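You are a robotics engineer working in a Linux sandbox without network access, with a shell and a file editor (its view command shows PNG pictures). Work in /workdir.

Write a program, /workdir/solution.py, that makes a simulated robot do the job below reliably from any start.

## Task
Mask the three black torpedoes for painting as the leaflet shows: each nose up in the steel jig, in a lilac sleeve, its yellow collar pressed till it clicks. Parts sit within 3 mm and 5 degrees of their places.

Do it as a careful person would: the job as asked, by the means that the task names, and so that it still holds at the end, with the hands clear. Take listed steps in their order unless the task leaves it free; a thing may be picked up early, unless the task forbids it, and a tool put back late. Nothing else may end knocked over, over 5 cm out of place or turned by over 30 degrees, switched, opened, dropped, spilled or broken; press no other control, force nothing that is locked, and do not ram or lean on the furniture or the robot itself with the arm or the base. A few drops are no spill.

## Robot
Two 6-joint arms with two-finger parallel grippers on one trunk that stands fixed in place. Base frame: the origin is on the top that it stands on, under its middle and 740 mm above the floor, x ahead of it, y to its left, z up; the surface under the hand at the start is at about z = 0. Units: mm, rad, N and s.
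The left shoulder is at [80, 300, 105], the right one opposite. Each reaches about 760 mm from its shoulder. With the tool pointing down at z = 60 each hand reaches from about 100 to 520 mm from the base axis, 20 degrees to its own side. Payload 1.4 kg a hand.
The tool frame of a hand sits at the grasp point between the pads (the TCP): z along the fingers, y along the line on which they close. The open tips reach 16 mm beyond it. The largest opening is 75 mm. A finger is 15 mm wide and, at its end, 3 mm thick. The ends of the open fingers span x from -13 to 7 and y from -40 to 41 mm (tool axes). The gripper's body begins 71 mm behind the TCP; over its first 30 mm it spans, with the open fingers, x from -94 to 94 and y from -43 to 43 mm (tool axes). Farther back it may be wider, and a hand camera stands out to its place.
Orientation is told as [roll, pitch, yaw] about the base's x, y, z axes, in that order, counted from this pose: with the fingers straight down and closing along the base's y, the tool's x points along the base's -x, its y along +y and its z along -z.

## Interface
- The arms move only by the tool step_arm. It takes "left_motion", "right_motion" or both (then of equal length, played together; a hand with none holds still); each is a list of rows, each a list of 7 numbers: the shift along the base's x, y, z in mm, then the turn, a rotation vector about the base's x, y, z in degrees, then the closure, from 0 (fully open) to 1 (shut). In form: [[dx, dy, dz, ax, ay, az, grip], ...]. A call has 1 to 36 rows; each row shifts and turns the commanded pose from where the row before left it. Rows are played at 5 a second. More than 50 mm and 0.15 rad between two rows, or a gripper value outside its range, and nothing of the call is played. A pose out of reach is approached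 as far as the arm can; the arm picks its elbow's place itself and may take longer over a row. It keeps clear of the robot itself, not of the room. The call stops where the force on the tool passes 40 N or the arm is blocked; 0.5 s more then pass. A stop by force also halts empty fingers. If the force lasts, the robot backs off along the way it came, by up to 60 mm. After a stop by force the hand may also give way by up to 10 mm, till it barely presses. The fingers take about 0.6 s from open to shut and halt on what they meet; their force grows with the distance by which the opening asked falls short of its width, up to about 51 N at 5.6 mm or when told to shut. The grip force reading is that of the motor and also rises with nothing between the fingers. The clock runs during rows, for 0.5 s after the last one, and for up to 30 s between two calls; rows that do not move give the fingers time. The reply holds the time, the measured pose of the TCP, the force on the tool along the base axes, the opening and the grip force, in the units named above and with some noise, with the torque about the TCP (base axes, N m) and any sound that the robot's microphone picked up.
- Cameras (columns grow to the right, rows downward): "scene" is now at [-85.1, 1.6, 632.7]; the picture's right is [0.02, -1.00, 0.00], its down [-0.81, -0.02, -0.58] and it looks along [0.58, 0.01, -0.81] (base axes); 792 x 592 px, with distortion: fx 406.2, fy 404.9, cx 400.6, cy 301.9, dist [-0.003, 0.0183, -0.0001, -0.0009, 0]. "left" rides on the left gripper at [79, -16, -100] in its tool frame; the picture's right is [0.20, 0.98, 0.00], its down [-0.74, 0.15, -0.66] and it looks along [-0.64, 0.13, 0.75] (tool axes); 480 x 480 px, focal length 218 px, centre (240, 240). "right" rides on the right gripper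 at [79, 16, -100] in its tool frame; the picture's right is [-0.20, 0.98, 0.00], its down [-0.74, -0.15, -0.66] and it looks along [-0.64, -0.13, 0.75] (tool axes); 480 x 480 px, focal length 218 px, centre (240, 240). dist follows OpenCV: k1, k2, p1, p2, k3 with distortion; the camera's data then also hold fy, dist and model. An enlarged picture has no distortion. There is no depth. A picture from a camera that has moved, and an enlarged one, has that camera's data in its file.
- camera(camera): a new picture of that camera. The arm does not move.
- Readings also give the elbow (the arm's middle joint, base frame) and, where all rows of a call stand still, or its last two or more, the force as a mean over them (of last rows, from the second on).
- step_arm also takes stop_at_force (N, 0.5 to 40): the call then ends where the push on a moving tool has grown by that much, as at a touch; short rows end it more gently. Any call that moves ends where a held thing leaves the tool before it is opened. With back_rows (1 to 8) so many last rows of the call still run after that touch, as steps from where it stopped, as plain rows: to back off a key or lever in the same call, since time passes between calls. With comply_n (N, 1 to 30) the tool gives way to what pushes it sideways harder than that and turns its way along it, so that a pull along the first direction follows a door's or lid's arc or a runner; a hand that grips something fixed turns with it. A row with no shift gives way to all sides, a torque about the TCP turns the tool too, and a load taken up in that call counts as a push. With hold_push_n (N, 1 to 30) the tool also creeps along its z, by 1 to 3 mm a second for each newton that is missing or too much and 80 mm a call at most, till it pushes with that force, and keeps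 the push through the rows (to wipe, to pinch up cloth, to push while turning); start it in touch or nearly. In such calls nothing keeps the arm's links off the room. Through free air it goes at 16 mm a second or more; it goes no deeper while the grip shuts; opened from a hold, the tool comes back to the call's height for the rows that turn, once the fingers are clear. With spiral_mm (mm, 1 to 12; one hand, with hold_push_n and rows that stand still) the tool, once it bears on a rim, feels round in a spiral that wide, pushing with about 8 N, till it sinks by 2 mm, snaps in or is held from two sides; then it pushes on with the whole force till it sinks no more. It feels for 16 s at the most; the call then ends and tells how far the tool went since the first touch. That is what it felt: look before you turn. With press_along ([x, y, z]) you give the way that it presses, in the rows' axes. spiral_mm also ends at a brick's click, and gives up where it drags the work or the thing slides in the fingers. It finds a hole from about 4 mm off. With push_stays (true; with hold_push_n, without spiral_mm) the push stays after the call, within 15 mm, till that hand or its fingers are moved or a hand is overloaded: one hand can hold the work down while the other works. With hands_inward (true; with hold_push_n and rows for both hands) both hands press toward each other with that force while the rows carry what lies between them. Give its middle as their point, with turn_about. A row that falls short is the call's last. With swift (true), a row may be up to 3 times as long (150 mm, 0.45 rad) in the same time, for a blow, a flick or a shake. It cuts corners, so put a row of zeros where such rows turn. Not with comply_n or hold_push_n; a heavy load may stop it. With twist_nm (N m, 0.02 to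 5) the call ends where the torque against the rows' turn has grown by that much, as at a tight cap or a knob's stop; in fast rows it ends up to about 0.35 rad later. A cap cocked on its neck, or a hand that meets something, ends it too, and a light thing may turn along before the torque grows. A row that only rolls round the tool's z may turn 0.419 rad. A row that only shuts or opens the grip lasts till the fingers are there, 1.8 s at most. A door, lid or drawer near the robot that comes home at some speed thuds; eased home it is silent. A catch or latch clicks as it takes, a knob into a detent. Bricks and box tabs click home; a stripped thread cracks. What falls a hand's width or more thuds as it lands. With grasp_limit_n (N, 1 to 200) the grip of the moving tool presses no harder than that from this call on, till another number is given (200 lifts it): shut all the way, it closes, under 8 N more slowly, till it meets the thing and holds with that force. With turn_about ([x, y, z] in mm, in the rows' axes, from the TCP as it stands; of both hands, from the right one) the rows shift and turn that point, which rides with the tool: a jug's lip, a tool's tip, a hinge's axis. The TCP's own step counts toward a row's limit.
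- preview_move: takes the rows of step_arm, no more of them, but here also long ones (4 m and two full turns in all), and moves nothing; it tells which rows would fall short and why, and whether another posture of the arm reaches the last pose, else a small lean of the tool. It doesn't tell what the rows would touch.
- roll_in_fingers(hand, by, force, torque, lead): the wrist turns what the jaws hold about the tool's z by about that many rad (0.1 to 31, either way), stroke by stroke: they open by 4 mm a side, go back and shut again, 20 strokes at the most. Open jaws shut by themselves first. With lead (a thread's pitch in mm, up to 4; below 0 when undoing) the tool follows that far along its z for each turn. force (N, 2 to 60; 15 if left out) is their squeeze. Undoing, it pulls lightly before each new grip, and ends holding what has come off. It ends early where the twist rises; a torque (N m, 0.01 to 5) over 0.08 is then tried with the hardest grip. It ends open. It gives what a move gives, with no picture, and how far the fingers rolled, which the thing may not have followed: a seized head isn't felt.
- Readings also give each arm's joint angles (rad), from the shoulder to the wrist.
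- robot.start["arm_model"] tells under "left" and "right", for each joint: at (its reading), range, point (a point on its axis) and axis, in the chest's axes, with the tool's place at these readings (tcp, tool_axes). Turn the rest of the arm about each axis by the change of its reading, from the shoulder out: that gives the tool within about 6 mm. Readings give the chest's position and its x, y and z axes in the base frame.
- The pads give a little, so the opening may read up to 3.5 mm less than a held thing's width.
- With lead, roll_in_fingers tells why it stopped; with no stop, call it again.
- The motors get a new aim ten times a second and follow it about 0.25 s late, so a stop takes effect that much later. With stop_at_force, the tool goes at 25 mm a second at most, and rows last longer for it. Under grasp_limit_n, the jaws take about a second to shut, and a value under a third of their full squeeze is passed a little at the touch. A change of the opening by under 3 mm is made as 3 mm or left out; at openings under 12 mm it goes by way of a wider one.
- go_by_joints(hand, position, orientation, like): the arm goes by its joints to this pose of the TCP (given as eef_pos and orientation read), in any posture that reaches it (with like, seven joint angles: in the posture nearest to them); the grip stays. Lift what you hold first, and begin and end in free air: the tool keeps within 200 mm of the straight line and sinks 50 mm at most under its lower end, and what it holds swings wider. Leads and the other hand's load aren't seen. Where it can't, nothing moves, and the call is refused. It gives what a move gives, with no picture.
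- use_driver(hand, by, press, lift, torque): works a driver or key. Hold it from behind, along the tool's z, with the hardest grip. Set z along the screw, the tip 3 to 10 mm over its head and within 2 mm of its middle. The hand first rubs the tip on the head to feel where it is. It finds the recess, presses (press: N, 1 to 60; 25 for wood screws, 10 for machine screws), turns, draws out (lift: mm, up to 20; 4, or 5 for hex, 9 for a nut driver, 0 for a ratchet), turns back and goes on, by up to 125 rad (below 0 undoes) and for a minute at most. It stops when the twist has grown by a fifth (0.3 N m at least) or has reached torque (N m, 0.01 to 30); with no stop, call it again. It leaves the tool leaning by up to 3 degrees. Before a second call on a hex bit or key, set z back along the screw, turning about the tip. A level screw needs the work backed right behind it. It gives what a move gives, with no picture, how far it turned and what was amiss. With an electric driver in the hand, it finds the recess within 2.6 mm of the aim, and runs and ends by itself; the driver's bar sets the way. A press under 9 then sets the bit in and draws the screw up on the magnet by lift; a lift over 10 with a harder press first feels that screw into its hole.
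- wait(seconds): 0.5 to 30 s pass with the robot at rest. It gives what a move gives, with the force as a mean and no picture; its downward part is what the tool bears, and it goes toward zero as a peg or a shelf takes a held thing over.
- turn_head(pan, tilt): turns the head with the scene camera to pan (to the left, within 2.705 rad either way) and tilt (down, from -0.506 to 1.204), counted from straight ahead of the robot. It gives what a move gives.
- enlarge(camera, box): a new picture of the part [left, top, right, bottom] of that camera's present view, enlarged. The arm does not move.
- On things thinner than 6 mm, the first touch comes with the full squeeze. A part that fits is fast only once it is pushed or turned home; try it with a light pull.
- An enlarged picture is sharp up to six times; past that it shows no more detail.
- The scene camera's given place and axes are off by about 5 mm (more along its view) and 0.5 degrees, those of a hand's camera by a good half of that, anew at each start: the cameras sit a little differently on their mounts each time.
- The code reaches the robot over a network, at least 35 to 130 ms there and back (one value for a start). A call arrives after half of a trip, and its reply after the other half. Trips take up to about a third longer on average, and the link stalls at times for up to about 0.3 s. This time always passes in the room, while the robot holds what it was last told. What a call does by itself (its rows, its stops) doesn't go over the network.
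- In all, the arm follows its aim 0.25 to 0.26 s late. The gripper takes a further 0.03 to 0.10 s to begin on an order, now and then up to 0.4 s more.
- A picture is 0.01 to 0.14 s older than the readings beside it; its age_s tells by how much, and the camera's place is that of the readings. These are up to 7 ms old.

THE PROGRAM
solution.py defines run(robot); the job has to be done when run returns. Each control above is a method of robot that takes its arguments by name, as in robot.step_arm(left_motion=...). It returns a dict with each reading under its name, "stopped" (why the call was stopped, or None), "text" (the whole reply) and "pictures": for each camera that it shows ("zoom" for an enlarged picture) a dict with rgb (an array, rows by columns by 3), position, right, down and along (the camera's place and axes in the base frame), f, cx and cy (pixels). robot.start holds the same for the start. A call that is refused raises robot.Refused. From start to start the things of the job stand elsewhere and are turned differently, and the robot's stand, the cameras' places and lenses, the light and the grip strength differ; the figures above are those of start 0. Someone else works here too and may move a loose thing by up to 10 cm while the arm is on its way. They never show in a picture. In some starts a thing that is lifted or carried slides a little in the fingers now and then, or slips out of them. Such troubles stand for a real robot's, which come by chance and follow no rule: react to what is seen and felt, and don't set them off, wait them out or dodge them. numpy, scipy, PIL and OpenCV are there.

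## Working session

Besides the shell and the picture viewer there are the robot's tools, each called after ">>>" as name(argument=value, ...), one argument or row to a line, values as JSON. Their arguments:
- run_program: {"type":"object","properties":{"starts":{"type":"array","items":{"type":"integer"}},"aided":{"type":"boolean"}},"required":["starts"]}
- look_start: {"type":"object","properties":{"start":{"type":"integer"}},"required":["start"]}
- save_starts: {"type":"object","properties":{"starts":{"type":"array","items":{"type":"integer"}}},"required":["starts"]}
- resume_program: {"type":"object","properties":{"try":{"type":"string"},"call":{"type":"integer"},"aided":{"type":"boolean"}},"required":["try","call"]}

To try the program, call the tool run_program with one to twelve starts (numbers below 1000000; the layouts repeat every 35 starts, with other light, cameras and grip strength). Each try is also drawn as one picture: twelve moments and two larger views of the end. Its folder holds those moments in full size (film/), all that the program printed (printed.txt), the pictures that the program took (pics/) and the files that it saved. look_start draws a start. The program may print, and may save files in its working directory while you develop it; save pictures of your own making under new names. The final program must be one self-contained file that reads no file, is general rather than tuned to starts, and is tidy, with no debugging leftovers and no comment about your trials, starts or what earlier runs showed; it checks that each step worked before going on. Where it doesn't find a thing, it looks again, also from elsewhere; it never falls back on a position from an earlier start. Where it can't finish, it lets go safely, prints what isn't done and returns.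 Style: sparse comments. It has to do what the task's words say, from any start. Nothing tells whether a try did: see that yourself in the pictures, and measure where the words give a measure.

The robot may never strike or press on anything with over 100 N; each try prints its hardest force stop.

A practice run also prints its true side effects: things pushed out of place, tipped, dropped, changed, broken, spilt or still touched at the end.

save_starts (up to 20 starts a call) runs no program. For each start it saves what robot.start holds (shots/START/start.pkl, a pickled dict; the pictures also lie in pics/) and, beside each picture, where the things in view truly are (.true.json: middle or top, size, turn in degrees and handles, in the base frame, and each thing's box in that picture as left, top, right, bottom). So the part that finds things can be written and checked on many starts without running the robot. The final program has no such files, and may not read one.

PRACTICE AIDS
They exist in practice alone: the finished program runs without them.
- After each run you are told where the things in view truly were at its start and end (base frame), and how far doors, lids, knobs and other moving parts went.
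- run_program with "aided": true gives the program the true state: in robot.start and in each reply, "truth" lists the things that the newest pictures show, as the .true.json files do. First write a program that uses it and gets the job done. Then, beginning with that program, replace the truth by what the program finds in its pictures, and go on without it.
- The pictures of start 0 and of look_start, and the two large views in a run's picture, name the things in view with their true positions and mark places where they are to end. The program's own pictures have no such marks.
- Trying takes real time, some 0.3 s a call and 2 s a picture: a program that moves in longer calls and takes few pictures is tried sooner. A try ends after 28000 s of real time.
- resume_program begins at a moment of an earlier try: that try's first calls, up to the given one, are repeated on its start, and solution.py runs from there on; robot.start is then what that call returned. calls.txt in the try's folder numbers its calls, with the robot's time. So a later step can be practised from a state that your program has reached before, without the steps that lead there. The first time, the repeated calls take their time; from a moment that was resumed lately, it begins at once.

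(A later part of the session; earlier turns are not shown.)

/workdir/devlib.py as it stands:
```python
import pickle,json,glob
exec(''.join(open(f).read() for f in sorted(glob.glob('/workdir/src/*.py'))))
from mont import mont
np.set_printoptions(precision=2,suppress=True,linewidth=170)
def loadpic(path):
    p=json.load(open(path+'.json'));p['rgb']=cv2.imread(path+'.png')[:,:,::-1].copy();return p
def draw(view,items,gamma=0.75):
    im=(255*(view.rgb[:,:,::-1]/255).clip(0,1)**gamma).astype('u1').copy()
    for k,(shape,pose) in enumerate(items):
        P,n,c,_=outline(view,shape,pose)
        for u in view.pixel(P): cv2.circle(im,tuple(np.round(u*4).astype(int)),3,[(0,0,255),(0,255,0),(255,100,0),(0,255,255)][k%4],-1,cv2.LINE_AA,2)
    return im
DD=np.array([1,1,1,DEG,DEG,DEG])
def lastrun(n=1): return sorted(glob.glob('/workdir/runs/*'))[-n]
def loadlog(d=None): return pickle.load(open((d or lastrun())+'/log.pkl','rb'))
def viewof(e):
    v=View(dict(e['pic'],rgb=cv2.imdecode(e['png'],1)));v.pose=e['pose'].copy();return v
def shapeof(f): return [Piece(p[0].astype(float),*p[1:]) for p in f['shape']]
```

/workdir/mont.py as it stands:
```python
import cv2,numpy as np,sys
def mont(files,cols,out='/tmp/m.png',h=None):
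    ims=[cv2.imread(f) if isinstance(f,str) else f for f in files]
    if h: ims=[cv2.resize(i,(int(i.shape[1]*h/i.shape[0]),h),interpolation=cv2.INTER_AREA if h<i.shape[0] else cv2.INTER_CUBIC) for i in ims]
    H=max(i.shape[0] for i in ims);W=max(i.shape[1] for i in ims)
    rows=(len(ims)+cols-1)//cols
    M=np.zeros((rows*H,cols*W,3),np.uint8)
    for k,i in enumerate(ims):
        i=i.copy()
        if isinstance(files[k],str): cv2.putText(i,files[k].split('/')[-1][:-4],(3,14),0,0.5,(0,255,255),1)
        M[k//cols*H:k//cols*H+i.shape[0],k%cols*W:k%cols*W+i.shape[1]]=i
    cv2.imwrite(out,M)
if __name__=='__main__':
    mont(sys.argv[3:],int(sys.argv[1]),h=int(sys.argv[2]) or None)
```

```bash
cd /workdir; D=$(ls -d runs/* | tail -1); head -c 7000 $D/dev.txt
```

```text
[4 12s]      fit find_fingers 0.77 1.00 [-2.6 -0.6  1.2  0.0  0.0  0.0]
[6 15s]      fit find_fingers 0.78 1.00 [-0.7 -1.5  3.6  0.0  0.0  0.0]
[27 18s] SURVEY 3.2s [ 384.0 -120.2] t[404  69  94] t[369 124  94] t[334 179  94] s[ 432 -310   59] s[ 397 -365   59] s[ 362 -420   59] c[ 199 -222   16] c[ 222 -166   16] c[ 254 -357   16]
[27 18s]    stacks  |  | 
[27 18s] PLAN 0.9s cost 0.1 right torpedo [403.7  69.4  94.1] socket 2 tilt 45 head 62 -> 37
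[29 28s]      fit sight_jig 0.94 0.95 [16.7 18.1 13.8 -0.6 -4.2  2.3]
[29 28s]      fit sight_jig 0.94 0.95 [ 0.0  0.0  0.0 -0.0 -0.0 -0.0]
[31 31s]      fit sight_jig 0.96 0.83 [-1.5 -2.3 -0.7  0.1  0.1 -0.4]
[31 31s]      fit sight_jig 0.97 0.83 [ 0.0 -0.0  0.0  0.0 -0.0  0.0]
[33 34s]      fit sight_jig 0.86 1.00 [-1.3  2.6 -0.0  0.1  0.0  0.2]
[33 34s]      fit sight_jig 0.87 1.00 [ 0.0 -0.0  0.0 -0.0 -0.0 -0.0]
[33 34s] PLAN 0.5s cost 0.1 right torpedo [403.7  69.4  94.1] socket 2 tilt 45 head 62 -> 37
[36 39s]      fit anchor 0.99 1.00 [ 0.8  1.6  0.0  0.3  0.1 -0.0]
[39 42s]      fit anchor 0.99 1.00 [-0.0 -0.2  0.5  0.0  0.0 -0.0]
[47 57s]      fit sight_jig 0.89 0.40 [-0.8 -4.4  0.8 -0.4  0.1 -0.4]
[47 57s]      fit sight_jig 0.89 0.40 [-0.1 -0.0  0.1  0.0  0.0 -0.0]
[48 57s]      fit measure_held 0.84 0.91 [-4.5 -4.2 -8.5 -1.8  2.1  0.0]
[49 57s]      fit measure_held 0.86 1.00 [ 3.5  2.1 -4.1  1.3 -2.2  0.1]
[49 57s]    located [-2.2 -1.3  1.5] lean [0.4 0.5] F [3.4 3.4 2.4] gap 14.1 TRUE [385 -46 153] t0 69.0
[56 66s]    settled [-0.7 -1.1 10.6] lean [0.1 0.2] F [ 1.0  1.4 -0.2] gap 14.1 TRUE [385 -47 162] t0 78.0
[57 66s]      fit sight_jig 0.95 0.32 [ 0.8  0.7  0.5 -0.0 -0.2  0.1]
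[57 66s]      fit sight_jig 0.95 0.32 [-0.2 -0.1  0.2 -0.0  0.0 -0.0]
[58 66s]      fit measure_held 0.97 1.00 [ 3.7  2.2  7.8  0.9 -1.4 -0.0]
[59 66s]      fit measure_held 0.87 1.00 [-3.4 -2.0  4.1 -0.9  1.6  0.1]
[59 66s]    located [-0.5 -1.4 21.9] lean [0.3 0.2] F [ 1.0  1.4 -0.2] gap 14.1 TRUE [385 -47 162] t0 78.0
[66 74s]    settled [-0.2  0.2  3.9] lean [ 0.4 -0.3] F [1.0 1.3 1.8] gap 14.1 TRUE [387 -46 144] t1 60.0
[67 74s]      fit sight_jig 0.86 0.43 [-0.9  0.7 -1.2  0.0  0.1  0.1]
[67 74s]      fit sight_jig 0.86 0.43 [ 0.1  0.0 -0.1  0.0 -0.0  0.0]
[68 74s]      fit measure_held 0.86 1.00 [ 2.0  1.2  3.6  0.8 -1.2 -0.0]
[69 74s]      fit measure_held 0.85 1.00 [-1.9 -1.1  2.1 -0.7  1.3  0.1]
[69 74s]    located [ 1.0 -0.0 10.7] lean [ 0.2 -0.3] F [1.0 1.3 1.8] gap 14.1 TRUE [387 -46 144] t1 60.0
[75 81s]    settled [ 0.4 -0.2  2.5] lean [1.1 0.5] F [1.0 2.6 0.3] gap 14.1 TRUE [387 -44 135] t0 51.0
[76 82s]    down 4 [-0.7 -0.0 -3.3] lean [ 0.3 -0.0] F [3.0 1.7 1.9] gap 14.1 TRUE [386 -46 130] t1 45.0
[77 84s]    down 12 [ -0.4   0.0 -11.9] lean [ 0.1 -0.2] F [4.2 2.8 1.5] gap 14.1 TRUE [387 -47 121] t1 37.0
[78 85s]    down 20 [ -0.7  -0.1 -19.9] lean [ 0.1 -0.1] F [ 0.4 -0.7  1.6] gap 14.1 TRUE [386 -46 114] t1 30.0
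[79 87s]    down 28 [  0.1  -0.1 -28.9] lean [ 0.1 -0.1] F [-0.7  0.0  1.9] gap 14.1 TRUE [387 -46 105] t1 21.0
[80 88s]    down 36 [ -0.1   0.0 -34.1] lean [ 0.1 -0.1] F [ 0.0 -0.9  5.3] gap 14.1 TRUE [387 -46 100] t1 16.0
[81 90s]    down 44 [  2.3   2.5 -34.5] lean [-0.6 -0.7] F [-2.6 -1.7  9.2] gap 14.1 TRUE [388 -45 100] t0 16.0
[82 92s]    down 50 [  4.2   4.4 -34.9] lean [-1.4 -1.3] F [-3.3 -2.4 10.0] gap 14.1 TRUE [388 -44 100] t1 16.0
[86 95s]    open [  5.4   4.4 -33.4] lean [-1.6 -1.5] F [ 0.8 -0.4  0.6] gap 32.9 TRUE [387 -45 100] t0 16.0
[96 103s] SURVEY 0.7s [ 384.0 -120.2] t[369 124  94] t[334 179  94] s[ 432 -310   59] s[ 397 -365   59] s[ 362 -420   59] c[ 222 -166   16] c[ 199 -222   16] c[ 254 -357   16]
[96 103s]    stacks  |  | t 20.0[-1.5  0.4]
[96 103s] PLAN 0.6s cost 0.1 right torpedo [369.2 124.4  94.1] socket 1 tilt 45 head 69 -> 29
[99 112s]      fit anchor 0.99 1.00 [-1.7  2.9 -0.2  0.3  0.2  0.0]
[102 116s]      fit anchor 0.99 1.00 [-0.0  0.4  0.4  0.0 -0.1  0.0]
[112 135s]      fit sight_jig 0.86 0.71 [ 1.3 -3.2  1.6 -0.5 -0.2  0.1]
[112 135s]      fit sight_jig 0.87 0.71 [ 0.0  0.0  0.0  0.0 -0.0  0.0]
[113 135s]      fit measure_held 0.93 1.00 [-1.4 -1.6 -2.0 -0.1 -0.3 -0.0]
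[114 135s]      fit measure_held 0.89 1.00 [-0.8 -0.3  0.9 -0.1  0.3  0.0]
[114 135s]    located [-4.1  3.4 16.9] lean [ 0.3 -1.1] F [2.7 0.6 1.7] gap 13.3 TRUE [ 382 -109  156] t1 72.0
[119 141s]    settled [ 0.1 -0.3 11.9] lean [ 0.3 -0.3] F [ 0.0  0.7 -0.9] gap 13.3 TRUE [ 386 -110  151] t1 67.0
[120 141s]      fit sight_jig 0.85 0.70 [ 0.2 -0.7 -0.2  0.1  0.1 -0.1]
[120 141s]      fit sight_jig 0.85 0.70 [ 0.0  0.0 -0.0  0.0 -0.0  0.0]
[121 141s]      fit measure_held 0.86 1.00 [ 2.9  1.0  3.0  0.5 -1.4 -0.0]
[122 141s]      fit measure_held 0.81 1.00 [-2.6 -1.0  2.6 -0.5  1.2  0.1]
[122 141s]    located [ 0.4  0.6 17.6] lean [-0.2 -0.2] F [ 0.0  0.7 -0.9] gap 13.3 TRUE [ 386 -110  151] t1 67.0
[124 145s]    settled [-0.0 -0.2  4.0] lean [-0.1  0.1] F [-1.2 -0.5 -1.1] gap 13.3 TRUE [ 387 -111  138] t0 54.0
[125 145s]      fit sight_jig 0.83 0.77 [-0.5  0.7 -0.4 -0.1 -0.0  0.1]
[125 145s]      fit sight_jig 0.83 0.77 [ 0.0  0.0 -0.0 -0.0  0.0  0.0]
[126 145s]      fit measure_held 0.86 1.00 [ 1.5  0.6 -1.7  0.4 -1.0  0.0]
[127 145s]      fit measure_held 0.81 1.00 [-1.8 -0.7  1.7 -0.5  1.1  0.1]
[127 145s]    located [ 0.9 -1.1  4.4] lean [-0.1  0.1] F [-1.2 -0.5 -1.1] gap 13.3 TRUE [ 387 -111  138] t0 54.0
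[133 151s]    settled [ 0.2 -0.9  0.2] lean [0.7 0.2] F [-1.7  0.1 -0.5] gap 13.3 TRUE [ 387 -110  134] t0 50.0
[134 153s]    down 4 [-0.1 -0.1 -3.6] lean [-0.0 -0.1] F [3.3 1.9 1.7] gap 13.3 TRUE [ 386 -111  129] t1 45.0
[135 154s]    down 12 [ -0.4  -0.0 -12.1] lean [-0.1 -0.2] F [ 0.4 -0.2  2.4] gap 13.3 TRUE [ 386 -111  121] t1 37.0
[136 155s]    down 20 [ -0.2   0.2 -19.7] lean [ 0.1 -0.1] F [0.3 0.0 2.6] gap 13.3 TRUE [ 387 -111  114] t1 30.0
[137 157s]    down 28 [ -0.6   0.4 -27.7] lean [ 0.1 -0.1] F [0.1 0.7 0.7] gap 13.3 TRUE [ 387 -111  106] t0 22.0
[138 158s]    down 36 [  1.4   0.9 -33.8] lean [-0.4 -0.3] F [-0.2 -1.0  4.9] gap 13.3 TRUE [ 387 -110  100] t0 16.0
[139 160s]    down 44 [  3.7   3.1 -34.2] lean [-1.3 -0.9] F [-2.0 -1.3  9.0] gap 13.3 TRUE [ 388 -110  100] t1 16.0
[140 162s]    down 50 [  7.4   2.8 -34.5] lean [-2.0 -1.3] F [-4.3 -0.6  7.6] gap 13.3 TRUE [ 389 -109  100] t2 16.0
[144 165s]    open [  8.4   3.5 -33.4] lean [-2.2 -1.4] F [-1.0 -0.4  1.4] gap 32.6 TRUE [ 387 -110  100] t0 16.0
[154 173s] SURVEY 0.9s [ 384.1 -120.2] t[334 179  94] s[ 432 -310   59] s[ 397 -365   59] s[ 362 -420   59] c[ 199 -222   16] c[ 222 -166   16] c[ 254 -357   16]
[154 173s]    stacks  | t 20.0[-1.7  0.6] | t 20.0[-1.5  0.4]
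[154 173s] PLAN 0.4s cost 0.0 right torpedo [334.4 179.3  94.1] socket 0 tilt 45 head 60 -> 20
[157 183s]      fit anchor 0.99 1.00 [-1.5  3.0  0.7  0.4  0.3  0.0]
[160 186s]      fit anchor 0.99 1.00 [ 1.7 -1.3 -0.2  0.0  0.0  0.0]
[168 204s]      fit sight_jig 0.79 0.78 [-0.5 -0.8  2.5 -0.6 -0.4  0.1]
[168 204s]      fit sight_jig 0.79 0.78 [-0.0 -0.0  0.1 -0.0  0.
```

```bash
cd /workdir && cat build.sh && wc -l src/*.py dev.py devlib.py && cat src/a_geometry.py src/b_shapes.py
```

```text
#!/bin/bash
cd /workdir; if [ "$1" = final ]; then cat src/*.py > solution.py; else cat src/*.py dev.py $@ > solution.py; fi; python3 -m py_compile solution.py
  172 src/a_geometry.py
   51 src/b_shapes.py
  164 src/c_sight.py
  246 src/d_bench.py
  141 src/e_arm.py
  114 src/f_paths.py
  255 src/g_job.py
   62 dev.py
   18 devlib.py
 1223 total
"""Masks three torpedoes: each into the jig, then a sleeve over it, then a collar pressed on.

Lengths are mm. Poses are 4 x 4 matrices; a part's origin is the middle of its foot, z its axis.
"""
import itertools
from collections import namedtuple

import cv2
import numpy as np
from scipy.optimize import least_squares
from scipy.spatial.transform import Rotation

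X, Y, Z = np.eye(3)
DEG = np.pi / 180
DOWN = np.diag([-1.0, 1.0, -1.0])
inv, norm = np.linalg.inv, np.linalg.norm


class Trouble(Exception):
    """A step did not work."""


# ---------------------------------------------------------------- geometry

def unit(v):
    return v / np.maximum(norm(v, axis=-1, keepdims=True), 1e-9)


def turn(vector):
    return Rotation.from_rotvec(vector).as_matrix()


def turn_of(matrix):
    return Rotation.from_matrix(matrix).as_rotvec()


def turn_between(a, b):
    across = np.cross(a, b)
    return turn(unit(across) * np.arctan2(norm(across), a @ b))


def pose_of(place=(0, 0, 0), axes=np.eye(3)):
    place = np.asarray(place, float)
    pose = np.zeros(np.broadcast_shapes(place.shape[:-1], axes.shape[:-2]) + (4, 4))
    pose[..., :3, :3], pose[..., :3, 3], pose[..., 3, 3] = axes, place, 1
    return pose


def carry(pose, points):
    return np.asarray(points, float) @ pose[:3, :3].T + pose[:3, 3]


def shifted(pose, by):
    return pose_of(by) @ pose


def twist(x, pivot):
    """The motion that shifts the pivot by x[:3] and turns about it by x[3:]."""
    axes = turn(x[3:])
    return pose_of(pivot + x[:3] - axes @ pivot, axes)


def difference(a, b):
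    """Shift and turn that lead from pose b to pose a."""
    spin = turn_of(a[..., :3, :3] @ np.swapaxes(b[..., :3, :3], -1, -2))
    return np.concatenate([a[..., :3, 3] - b[..., :3, 3], spin], -1)


def between(a, b, step):
    """Poses on the straight way from a to b, without a."""
    d = difference(b, a)
    count = max(1, int(np.ceil(max(norm(d[:3]), 280 * norm(d[3:])) / step)))
    share = np.arange(1, count + 1)[:, None] / count
    return pose_of(a[:3, 3] + share * d[:3], turn(share * d[3:]) @ a[:3, :3])


def tool_axes(heading, tilt):
    """The tool leaning forward from straight down by tilt, towards heading."""
    return turn(heading * Z) @ turn(-tilt * Y) @ DOWN


def heading_of(v):
    return np.arctan2(v[1], v[0])


def wrap(angle):
    return (angle + np.pi) % (2 * np.pi) - np.pi


def spread_of(shift, degrees, axes=np.eye(3)):
    """Square root of a pose's covariance, from deviations along and about the given axes."""
    sizes = np.r_[np.broadcast_to(shift, 3), np.broadcast_to(degrees, 3) * DEG]
    return np.kron(np.eye(2), axes) * sizes


class Chain:
    """An arm's kinematics. Angles count from the upper arm upright and the tool level ahead."""

    JOINTS = [0, 1, 3, 4, 5, 6]
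    ZERO = np.array([0, 0, np.pi / 2, 0, np.pi / 2, 0])
    AXES = np.array([Z, Y, Y, Y, Z, X])

    def __init__(self, model, chest):
        points = np.array(model["point"])[self.JOINTS] + chest
        axes = unit(np.array(model["axis"])[self.JOINTS])
        motion = np.eye(4)
        for j, angle in enumerate(self.ZERO - np.array(model["at"])[self.JOINTS]):
            step = twist(np.r_[0, 0, 0, axes[j] * angle], points[j])
            points[j], axes[j] = carry(motion, points[j]), motion[:3, :3] @ axes[j]
            motion = motion @ step
        signs = np.sign(np.sum(axes * self.AXES, 1))[:, None]
        self.limits = np.sort((np.array(model["range"])[self.JOINTS] - self.ZERO[:, None]) * signs)
        tcp = carry(motion, np.add(model["tcp"], chest))
        points[4:] = points[4, 0], 0, points[5, 2]
        points[:, 1] = tcp[1] = points[0, 1]
        self.points, self.base = points, points[0]
        self.tool = pose_of(tcp, tool_axes(0, np.pi / 2))

    def links(self, q):
        """How each link has moved from its place at zero angles."""
        motion, motions = np.eye(4), []
        for j, point in enumerate(self.points):
            axes = turn(q[..., j, None] * self.AXES[j])
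            motion = motion @ pose_of(point - axes @ point, axes)
            motions.append(motion)
        return motions

    def forward(self, q):
        return self.links(q)[-1] @ self.tool

    def inverse(self, pose):
        """Joint angles; beyond the arm's length the elbow comes out past its limit."""
        axes = pose[..., :3, :3] @ self.tool[:3, :3].T
        wrist = pose[..., :3, 3] + axes @ (self.points[4] - self.tool[:3, 3]) - self.base
        yaw = np.arctan2(wrist[..., 1], wrist[..., 0])
        rest = turn(-yaw[..., None] * Z) @ axes
        pitch = np.arctan2(-rest[..., 2, 0], rest[..., 0, 0])
        neck, upper, fore, last = np.diff(self.points[:5], axis=0) @ [1, 0, 1j]
        span = (norm(wrist[..., :2], axis=-1) + 1j * wrist[..., 2]
                - neck - last * np.exp(-1j * pitch))
        cosine = (abs(span) ** 2 - abs(upper) ** 2 - abs(fore) ** 2) / (2 * abs(upper * fore))
        elbow = np.arccos(np.clip(cosine, -1, 1)) + np.angle(fore / upper)
        shoulder = np.angle((upper + fore * np.exp(-1j * elbow)) / span)
        return np.stack([yaw, shoulder, np.where(cosine < 0.9, elbow, -2.0),
                         pitch - shoulder - elbow, np.arcsin(np.clip(rest[..., 1, 0], -1, 1)),
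                         np.arctan2(-rest[..., 1, 2], rest[..., 1, 1])], -1)

    def room(self, q):
        """The least distance of a joint from its limit."""
        return np.minimum(q - self.limits[:, 0], self.limits[:, 1] - q).min(-1)

    def jacobian(self, q, point):
        columns = []
        for motion, origin, axis in zip(self.links(q), self.points, self.AXES):
            axis = motion[:3, :3] @ axis
            columns.append(np.r_[np.cross(axis, point - carry(motion, origin)), axis])
        return np.array(columns).T

    def weight(self, q):
        """Rough torque of the arm's own weight on each joint, in N m."""
        p = self.points
        centres = [p[0], (p[1] + p[2]) / 2, (p[2] + p[3]) / 2, p[4] + 40 * Z, p[4] + 35 * X,
                   p[4] + 70 * X]
        load, moment, torques = 0, 0, []
        for j, motion in reversed(list(enumerate(self.links(q)))):
            newtons = (0, 13, 10, 4.5, 4, 7)[j]
            load, moment = load + newtons, moment + newtons * (motion @ np.r_[centres[j], 1])
            lever = (moment - load * (motion @ np.r_[p[j], 1]))[..., :3]
            torques.append(np.sum(np.cross(lever, -Z) * (motion[..., :3, :3] @ self.AXES[j]), -1))
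        return np.stack(torques[::-1], -1) / 1000


# ---------------------------------------------------------------- shapes

# A convex piece of a shape: its corners, what tells it from its ground, the spacing of its
# outline's samples and the spans of height in which that outline counts.
Piece = namedtuple("Piece", "points colour spacing spans", defaults=[((-np.inf, np.inf),)])
Kind = namedtuple("Kind", "name length radius shape")
DARK, YELLOW, LILAC = range(3)


def lathe(profile, x=0.0, y=0.0):
    angles = np.arange(72) * 5 * DEG
    return np.array([[x + r * np.cos(a), y + r * np.sin(a), z] for z, r in profile for a in angles])


def box(*spans):
    return np.array(list(itertools.product(*spans)), float)


BOARD_Z = 10.0
JIG_TOP, SOCKET_TOP, SOCKET_FLOOR = 20.0, 44.6, 10.0
SOCKETS = (-65.0, 0.0, 65.0)
JIG = ([Piece(box((-40, 40), (-110, 110), (0, JIG_TOP)), DARK, 5)]
       + [Piece(lathe([(JIG_TOP, 12.25), (SOCKET_TOP, 12.25)], y=y), YELLOW, 2, [(28, 50)])
          for y in SOCKETS]
       + [Piece(lathe([(SOCKET_TOP, 8.7)], y=y), DARK, 2.5) for y in SOCKETS])
TORPEDO = Kind("torpedo", 168.0, 7.5, [Piece(
    lathe([(0, 7.5), (146, 7.5), (150, 7.35), (154, 6.95), (158, 6.25), (162, 5.1), (165, 3.5),
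           (167, 1.6), (167.8, 0.2)]), DARK, 1.5, [(-1, 6), (42, 170)])])
SLEEVE = Kind("sleeve", 98.0, 9.5, [Piece(lathe([(0, 9.5), (98, 9.5)]), LILAC, 1.5)])
COLLAR = Kind("collar", 12.0, 11.7, [Piece(lathe([(0, 11.7), (12, 11.7)]), YELLOW, 1)])
# Where a sleeve's and a collar's foot belong, counted from the torpedo's tail.
SLEEVE_SEAT = SOCKET_TOP - SOCKET_FLOOR
COLLAR_SEAT = SLEEVE_SEAT + SLEEVE.length


def fingers(gap):
    """The two fingertips in the tool's frame."""
    tip = [(7, 0, 14), (7, 2.7, 14), (-4.6, 0, 14), (-4.6, 2.7, 14)]
    knee = [(6.8, 0, -13.2), (6.8, 7.7, -13.2), (-27, 0, -13.2), (-27, 2, -13.2)]
    root = [(6.6, 0, -42), (6.6, 20, -42), (-55, 0, -42), (-55, 2, -42)]
    return [Piece((np.array(corners) + gap / 2 * Y) * [1, side, 1], DARK, 0.7, [span])
            for side in (1, -1)
            for corners, span in ((tip + knee, (-13, 15)), (knee + root, (-32, -13.4)))]


def section(shape, low, high):
    """The shape with only the outline between two heights."""
    return [piece._replace(spans=[(max(a, low), min(b, high)) for a, b in piece.spans])
            for piece in shape]
```

```bash
cd /workdir && cat src/c_sight.py src/d_bench.py
```

```text
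# ---------------------------------------------------------------- sight

Fit = namedtuple("Fit", "pose spread match seen")


class View:
    """A picture without distortion, and the pose of its camera."""

    def __init__(self, picture, correction=np.eye(4)):
        axes = np.array([picture["right"], picture["down"], picture["along"]]).T
        self.pose = correction @ pose_of(picture["position"], turn(turn_of(axes)))
        self.f, self.centre = picture["f"], np.array([picture["cx"], picture["cy"]]) - 0.5
        self.size = np.array(picture["rgb"].shape[1::-1])
        self.rgb = cv2.GaussianBlur(np.asarray(picture["rgb"], np.float32), (0, 0), 0.8)
        red, green, blue = cv2.split(np.log(self.rgb + 10))
        # Darkness, yellowness and lilacness, each scaled so that 1 is a clear difference.
        self.colours = cv2.merge([-(red + green + blue) / 0.9, (red + green - 2 * blue) / 0.7,
                                  (red + blue - 2 * green) / 0.24])

    @property
    def place(self):
        return self.pose[:3, 3]

    def depth(self, points):
        return (points - self.place) @ self.pose[:3, 2]

    def pixel(self, points):
        local = (points - self.place) @ self.pose[:3, :3]
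        return self.centre + self.f * local[..., :2] / np.maximum(local[..., 2:], 1)

    def ray(self, pixels):
        flat = (np.asarray(pixels, float) - self.centre) / self.f
        return unit(flat @ self.pose[:3, :2].T + self.pose[:3, 2])

    def at_height(self, pixels, z):
        ray = self.ray(pixels)
        return self.place + ray * (z - self.place[2]) / np.minimum(ray[..., 2:], -1e-3)

    def shows(self, points, border=3):
        pixels = self.pixel(points)
        return ((pixels > border) & (pixels < self.size - 1 - border)).all(-1)


def sample(image, pixels):
    pixels = pixels.astype(np.float32)
    return cv2.remap(image, pixels[..., 0], pixels[..., 1], cv2.INTER_LINEAR,
                     borderMode=cv2.BORDER_REPLICATE)


def outline(view, shape, pose):
    """Points of the outline in view, their outward normals and colours, and their share of all."""
    points, tangents, colours = [], [], []
    eye = carry(inv(pose), view.place)
    for piece in shape:
        rays = piece.points - eye
        rays = rays @ turn_between(Z, unit(unit(rays).mean(0)))
        flat = 1000 * rays[:, :2] / np.maximum(rays[:, 2:], 1)
        hull = cv2.convexHull(flat.astype(np.float32), returnPoints=False).ravel()
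        loop = piece.points[np.r_[hull, hull[0]]]
        sides = np.diff(loop, axis=0)
        ends = np.r_[0, np.cumsum(norm(sides, axis=1))]
        marks = np.arange(piece.spacing / 2, ends[-1], piece.spacing)
        index = np.searchsorted(ends, marks) - 1
        along = unit(sides[index])
        found = loop[index] + along * (marks - ends[index])[:, None]
        keep = np.any([(found[:, 2] >= a) & (found[:, 2] <= b) for a, b in piece.spans], 0)
        points.append(found[keep])
        tangents.append(along[keep])
        colours.append(np.full(keep.sum(), piece.colour))
    points = carry(pose, np.vstack(points))
    along = unit(view.pixel(points + 0.1 * np.vstack(tangents) @ pose[:3, :3].T)
                 - view.pixel(points))
    keep = view.shows(points)
    return (points[keep], (along[:, ::-1] * [1, -1])[keep], np.concatenate(colours)[keep],
            keep.sum() / max(len(keep), 1))


def contrast(view, pixels, normals, colours, width):
    """How much more of their colour lies inside than outside; pixels is points by tries by 2."""
    step = width * normals[:, None]
    both = sample(view.colours, pixels - step) - sample(view.colours, pixels + step)
    return both[np.arange(len(colours)), :, colours]


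def nearest_edges(view, pixels, normals, colours, reach):
    """Distance along each normal to the best edge within reach, and whether there is one."""
    steps = np.arange(-reach - 1, reach + 1.1, 0.5)
    line = pixels[:, None] + steps[:, None] * normals[:, None]
    rgb = sample(view.rgb, line)
    slope = norm(rgb[:, 2:] - rgb[:, :-2], axis=2)
    right = np.clip(contrast(view, line[:, 2:-2], normals, colours, 2), 0, 1)
    peak = (slope[:, 1:-1] >= slope[:, :-2]) & (slope[:, 1:-1] >= slope[:, 2:]) & (right > 0.35)
    merit = peak * right * np.sqrt(slope[:, 1:-1]) / (1 + (steps[2:-2] / reach) ** 2)
    rows, best = np.arange(len(pixels)), merit.argmax(1)
    a, b, c = (slope[rows, best + k] for k in range(3))
    return steps[best + 2] + 0.25 * (a - c) / np.minimum(a - 2 * b + c, -1e-6), peak[rows, best]


def fit(view, shape, pose, spread, pivot=None, slack=0.0):
    """Moves a pose, within its spread about the pivot, till the outline lies on the picture's edges.

    The camera may itself be off by about slack mm. The result has the narrowed spread, the share
    of the outline in view that lies on an edge (match) and the share that is in view (seen).
    """
    pivot = pose[:3, 3] if pivot is None else pivot
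    count = spread.shape[1]
    state, width = np.zeros(count + 3), 2.0
    for stage in range(7):
        x = spread @ state[:count]
        points, normals, colours, seen = outline(view, shape, twist(x, pivot) @ pose)
        if len(points) < 12:
            return Fit(pose, spread, 0.0, 0.0)
        pixels = view.pixel(points)
        scale = view.f / np.median(view.depth(points))
        moves = spread[:3].T + np.cross(spread[3:].T, (points - pivot - x[:3])[:, None])
        flow = np.concatenate([(view.pixel(points[:, None] + 1e-3 * moves) - pixels[:, None]) * 1e3,
                               np.tile(slack * scale * np.eye(2), (len(points), 1, 1)),
                               0.25 * normals[:, None]], 1)
        pixels = pixels + state[count:] @ flow[:, count:]
        slopes = np.einsum("nkd,nd->nk", flow, normals)
        if stage == 0:
            state, width = coarse_state(view, pixels, normals, colours, flow, scale)
            continue
        reach = max(2.0, width * (3, 2, 1, 0.5, 0, 0)[stage - 1])
        gaps, found = nearest_edges(view, pixels, normals, colours, round(reach))
        gaps, change = np.where(found, gaps, 0), np.zeros_like(state)
        for _ in range(6):
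            weights = found / (1 + ((gaps - slopes @ change) / (reach / 4)) ** 2) / (reach / 3) ** 2
            information = slopes.T * weights @ slopes + np.eye(count + 3)
            change = np.linalg.solve(information, slopes.T @ (weights * gaps) - state)
        state = state + change
    match = np.mean(found & (abs(gaps - slopes @ change) < max(1.0, 0.25 * scale)))
    narrowed = spread @ np.linalg.cholesky(inv(information)[:count, :count])
    return Fit(twist(spread @ state[:count], pivot) @ pose, narrowed, match, seen)


def coarse_state(view, pixels, normals, colours, flow, scale):
    """Searches a grid over the two ways in which the outline is least certain."""
    sizes, ways = np.linalg.eigh(np.einsum("nkd,nld->kl", flow, flow) / len(flow))
    sizes, ways = np.sqrt(np.maximum(sizes[-2:], 1e-6)), ways[:, -2:]
    width = max(2.0, 0.8 * scale, sizes[1] / 9)
    ticks = [np.arange(-n, n + 1) * width / size
             for size, n in zip(sizes, (3.2 * sizes / width).astype(int))]
    states = np.array(list(itertools.product(*ticks))) @ ways.T
    merit = np.clip(contrast(view, pixels[:, None] + states @ flow, normals, colours, width), -1, 1)
    return states[np.argmax(merit.mean(0) - 0.004 * np.sum(states ** 2, 1))], width


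def snap(robot, camera, lens, points):
    """A new picture without distortion, enlarged around the points if there are any."""
    low, high = np.zeros(2), lens.size.astype(float)
    if points is not None:
        pixels = np.clip(lens.pixel(np.asarray(points)), low, high)
        size = lens.size * max(1 / 6, (np.ptp(pixels, axis=0) / lens.size).max())
        low = np.clip((pixels.min(0) + pixels.max(0) - size) / 2, 0, high - size)
        high = low + size
    corners = [int(round(v)) for v in (*low, *high)]
    return robot.enlarge(camera=camera, box=corners)["pictures"]["zoom"]


def around(points, margin):
    return (np.reshape(points, (-1, 1, 3)) + margin * np.vstack([np.eye(3), -np.eye(3)])).reshape(-1, 3)


# ---------------------------------------------------------------- the bench

class Part:
    def __init__(self, kind, pose, match=1.0):
        self.kind, self.pose, self.match = kind, pose, match

    @property
    def ends(self):
        return carry(self.pose, [0 * Z, self.kind.length * Z])

    @property
    def middle(self):
        return self.ends.mean(0)

    @property
    def upright(self):
        return self.pose[2, 2] > 0.9

    @property
    def shape(self):
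        """What shows of it: a standing torpedo has its tail in a block."""
        sunk = self.kind is TORPEDO and self.upright
        return section(self.kind.shape, 52 if sunk else -1, 200)


def lying_axes(axis):
    """Axes of a lying part, x downward."""
    down = unit(axis * axis[2] - Z)
    return np.array([down, np.cross(axis, down), axis]).T


class Bench:
    """What the scene camera knows: the jig, what is stacked in its sockets, and the loose parts."""

    def __init__(self, robot):
        self.robot = robot
        self.lens = View(robot.start["pictures"]["scene"])
        self.correction = np.eye(4)
        self.jig, self.back = None, None
        self.stacks = [{} for _ in SOCKETS]
        self.loose, self.blocks = [], []

    def look(self, points=None):
        return View(snap(self.robot, "scene", self.lens, points), self.correction)

    def turn_head(self, pan, tilt):
        self.robot.turn_head(pan=float(pan), tilt=float(tilt))
        self.correction = np.eye(4)
        self.lens = View(self.robot.camera(camera="scene")["pictures"]["scene"])

    def socket(self, index, height=SOCKET_TOP):
        return self.jig @ pose_of([0, SOCKETS[index], height])

    def face_the_jig(self):
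        """Turns the head to the jig and corrects the camera so that the jig stands level."""
        for pan in (0, -0.5, 0.5, -1, 1):
            self.turn_head(pan, 0.9)
            found = self.find_jig(spread_of(8, [0.7, 0.7, 3]))
            if found is not None:
                break
        else:
            raise Trouble("the jig was not found")
        self.turn_head(heading_of(found[:3, 3] - self.lens.place), 0.9)
        found = self.check_jig(found, spread_of(8, 0.7))
        if found is None:
            raise Trouble("the jig was lost from sight")
        level = twist(np.r_[0, 0, 0, turn_of(turn_between(found[:3, 2], Z))], self.lens.place)
        middle = (level @ found)[:3, 3]
        ray = middle - self.lens.place
        self.correction = shifted(level, ray * (BOARD_Z - middle[2]) / ray[2])
        self.lens.pose = self.correction @ self.lens.pose
        self.jig = self.correction @ found
        self.back = self.jig[0, 3] + 160

    def check_jig(self, pose, spread):
        view = self.look(around(carry(pose, JIG[0].points), 35))
        found = fit(view, JIG, fit(view, JIG, pose, spread).pose, spread)
        return found.pose if found.match > 0.5 else None

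    def find_jig(self, spread):
        """Looks for brass spots in a row at the sockets' pitch."""
        view = self.look()
        spots = view.at_height(yellow_spots(view), BOARD_Z + (JIG_TOP + SOCKET_TOP) / 2)
        rows = [(norm(a + c - 2 * b) + abs(norm(c - a) - np.ptp(SOCKETS)), b, c - a)
                for a, b, c in itertools.permutations(spots[norm(spots, axis=1) < 750], 3)
                if c[1] > a[1]]
        for misfit, middle, along in sorted(rows, key=lambda row: row[0])[:4]:
            if misfit < 25:
                guess = pose_of([*middle[:2], BOARD_Z], turn((heading_of(along) - np.pi / 2) * Z))
                found = self.check_jig(guess, spread)
                if found is not None:
                    return found
        return None

    def survey(self):
        level = spread_of([6, 6, 0], [0, 0, 3])
        jig = self.check_jig(self.jig, level)
        jig = self.find_jig(level) if jig is None else jig
        if jig is None:
            raise Trouble("the jig was lost from sight")
        self.jig = jig
        self.stacks = [self.inspect(index) for index in range(len(SOCKETS))]
        view = self.look()
        known, self.loose = self.loose, []
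        for kind in (TORPEDO, SLEEVE, COLLAR):
            wanted = sum(kind.name not in stack for stack in self.stacks)
            found = [part for part in known if part.kind is kind and is_still_there(view, part)]
            if len(found) < wanted:
                found += self.search(view, kind, found, wanted - len(found))
            self.loose += found
        self.blocks += [part.pose[:3, 3] for part in self.loose
                        if part.kind is TORPEDO and part.upright
                        and all(norm(part.pose[:3, 3] - block) > 15 for block in self.blocks)]

    def inspect(self, index):
        """The parts in a socket, by name."""
        seat = self.socket(index, SOCKET_FLOOR)
        view = self.look(around(carry(seat, [20 * Z, 190 * Z]), 22))
        lean = spread_of([0.2, 0.2, 0.3], [1.5, 1.5, 0])
        pivot = self.socket(index, 25)[:3, 3]
        nose = fit(view, section(TORPEDO.shape, 155, 200), seat, lean, pivot)
        bare = fit(view, section(TORPEDO.shape, 50, 200), seat, lean, pivot)
        if bare.match > 0.8:
            return {"torpedo": Part(TORPEDO, bare.pose)}
        if nose.match < 0.5:
            return {}
        stack = {}
        for kind, height in ((SLEEVE, SLEEVE_SEAT), (COLLAR, COLLAR_SEAT)):
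            found = fit(view, kind.shape, nose.pose @ pose_of(height * Z), spread_of([0.7, 0.7, 6], 0.7))
            if found.match > 0.5:
                stack[kind.name] = Part(kind, found.pose)
        if stack or bare.match > 0.5:
            stack["torpedo"] = Part(TORPEDO, nose.pose)
        return stack

    def search(self, view, kind, known, wanted):
        """Further loose parts of a kind, each checked in an enlarged picture."""
        others = known + [part for stack in self.stacks for part in stack.values()]
        found = []
        for guesses in itertools.islice(self.guesses(view, kind, others), wanted + 5):
            close = self.look(around([guess.ends for guess in guesses], 25))
            best = max((settled_fit(close, guess) for guess in guesses), key=lambda part: part.match)
            if best.match > 0.6 and all(norm(best.middle - part.middle) > 12 for part in known + found):
                found.append(best)
            if len(found) == wanted:
                break
        return found

    def guesses(self, view, kind, others):
        """For each patch of the kind's colour, best first, the ways that a part might be there."""
        blank = np.ones(view.rgb.shape[:2], np.float32)
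        for part in others:
            blot(blank, view, carry(part.pose, part.kind.shape[0].points))
        for piece in JIG[1:4]:
            blot(blank, view, carry(self.jig, piece.points))
        if kind is COLLAR:
            for spot in yellow_spots(view, blank):
                flat, rolled = (view.at_height(spot, BOARD_Z + z) for z in (7, kind.radius))
                if flat[0] < self.back:
                    ways = [lying_axes(turn(a * DEG * Z) @ X) for a in range(0, 180, 20)]
                    yield ([Part(kind, pose_of(flat - 7 * Z))]
                           + [Part(kind, pose_of(rolled, way) @ pose_of(-6 * Z)) for way in ways])
            return
        colour = view.colours[..., kind.shape[0].colour]
        board = np.median(sample(colour, view.pixel(carry(self.jig, lathe([(0, 125)])))[None]))
        mask = np.clip(colour - board - (2.3 if kind is TORPEDO else 0.3), 0, 1)
        while True:
            rods = [best_rod(view, mask, blank, kind, upright, self.back) for upright in (True, False)]
            merit, best = max(rods, key=lambda rod: rod[0])
            if merit < 0.35:
                return
            parts = [part for value, part in rods if value > merit - 0.25
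                     and norm(view.pixel(part.middle) - view.pixel(best.middle)) < 25]
            turned = pose_of(kind.length * Z, turn(np.pi * X))
            yield parts + [Part(kind, part.pose @ turned) for part in parts
                           if kind is TORPEDO and not part.upright]
            blot(blank, view, carry(best.pose, kind.shape[0].points))

    def obstacles(self, without=()):
        """Boxes (pose, half sizes) and rods (ends, radius) to keep clear of."""
        boxes = [(self.jig, [40, 110, JIG_TOP]),
                 (pose_of([self.back + 100, self.jig[1, 3], 0]), [100, 260, 280])]
        boxes += [(pose_of(block), [18, 18, 46]) for block in self.blocks]
        rods = [([self.socket(k, z)[:3, 3] for z in (20, 36)], 14) for k in range(len(SOCKETS))]
        for part in self.loose + [part for stack in self.stacks for part in stack.values()]:
            if part not in without:
                inset = min(part.kind.radius - 2, part.kind.length / 2 - 1) * part.pose[:3, 2]
                rods.append((part.ends + [inset, -inset], part.kind.radius + 1))
        return boxes, rods


def yellow_spots(view, blank=1.0):
    """Middles of the yellow patches, the yellowest first."""
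    yellow = (view.colours[..., YELLOW] - np.median(view.colours[..., YELLOW])) * blank
    mask = cv2.morphologyEx((yellow > 1.7).astype(np.uint8), cv2.MORPH_CLOSE, np.ones((3, 3)))
    count, labels, stats, _ = cv2.connectedComponentsWithStats(mask)
    order = sorted((k for k in range(1, count) if 8 < stats[k, 4] < 900),
                   key=lambda k: -yellow[labels == k].mean())
    return stats[order, :2] + (stats[order, 2:4] - 1) / 2


def blot(image, view, points):
    hull = cv2.convexHull(view.pixel(points).round().astype(np.int32))
    cv2.fillConvexPoly(image, hull, 0)
    cv2.polylines(image, [hull], True, 0, 2)


def best_rod(view, mask, blank, kind, upright, back):
    """The standing or lying part that covers the mask best, and its merit."""
    sunk = 48 if upright and kind is TORPEDO else 0
    middle, length = (kind.length + sunk) / 2, kind.length - sunk
    centres = view.at_height(np.argwhere(mask * blank > 0.6)[:, ::-1],
                             BOARD_Z + (middle if upright else kind.radius))
    centres = centres[(centres[:, 0] < back) & (centres[:, 0] > 0) & (abs(centres[:, 1]) < 750)]
    centres = centres[::1 + len(centres) // 12000]
    best = (-1.0, Part(kind, np.eye(4)))
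    axes = [Z] if upright else [turn(a * DEG * Z) @ X for a in range(0, 180, 5)]
    for axis in axes if len(centres) else []:
        side = (kind.radius + 4) * unit(np.cross(axis, centres - view.place))[:, None]
        line = centres[:, None] + np.linspace(-0.46, 0.46, 10)[:, None] * length * axis
        beyond = centres[:, None] + np.outer([-1, 1], axis) * (length / 2 + kind.radius + 3)
        inside = sample(mask * blank, view.pixel(line)).mean(1)
        outside = sample(mask, view.pixel(np.hstack([line + side, line - side, beyond]))).mean(1)
        k = np.argmax(inside - outside)
        if inside[k] - outside[k] > best[0]:
            pose = pose_of(centres[k] - middle * axis, np.eye(3) if upright else lying_axes(axis))
            best = (inside[k] - outside[k], Part(kind, pose))
    return best


def settled_fit(view, part):
    """Fits a part that stands or lies at rest."""
    if part.upright:
        lean = 0.7 if part.kind is TORPEDO else 0.2
        spread, pivot = spread_of([4, 4, 0.5], [lean, lean, 0]), part.ends[0]
    else:
        spread, pivot = spread_of([5, 5, 1], [0.3, 0.3, 8 if part.kind is COLLAR else 3]), part.middle
    found = fit(view, part.shape, part.pose, spread, pivot)
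    return Part(part.kind, found.pose, found.match * found.seen)


def is_still_there(view, part):
    found = settled_fit(view, part)
    return found.match > 0.7 and norm(found.middle - part.middle) < 1.5
```

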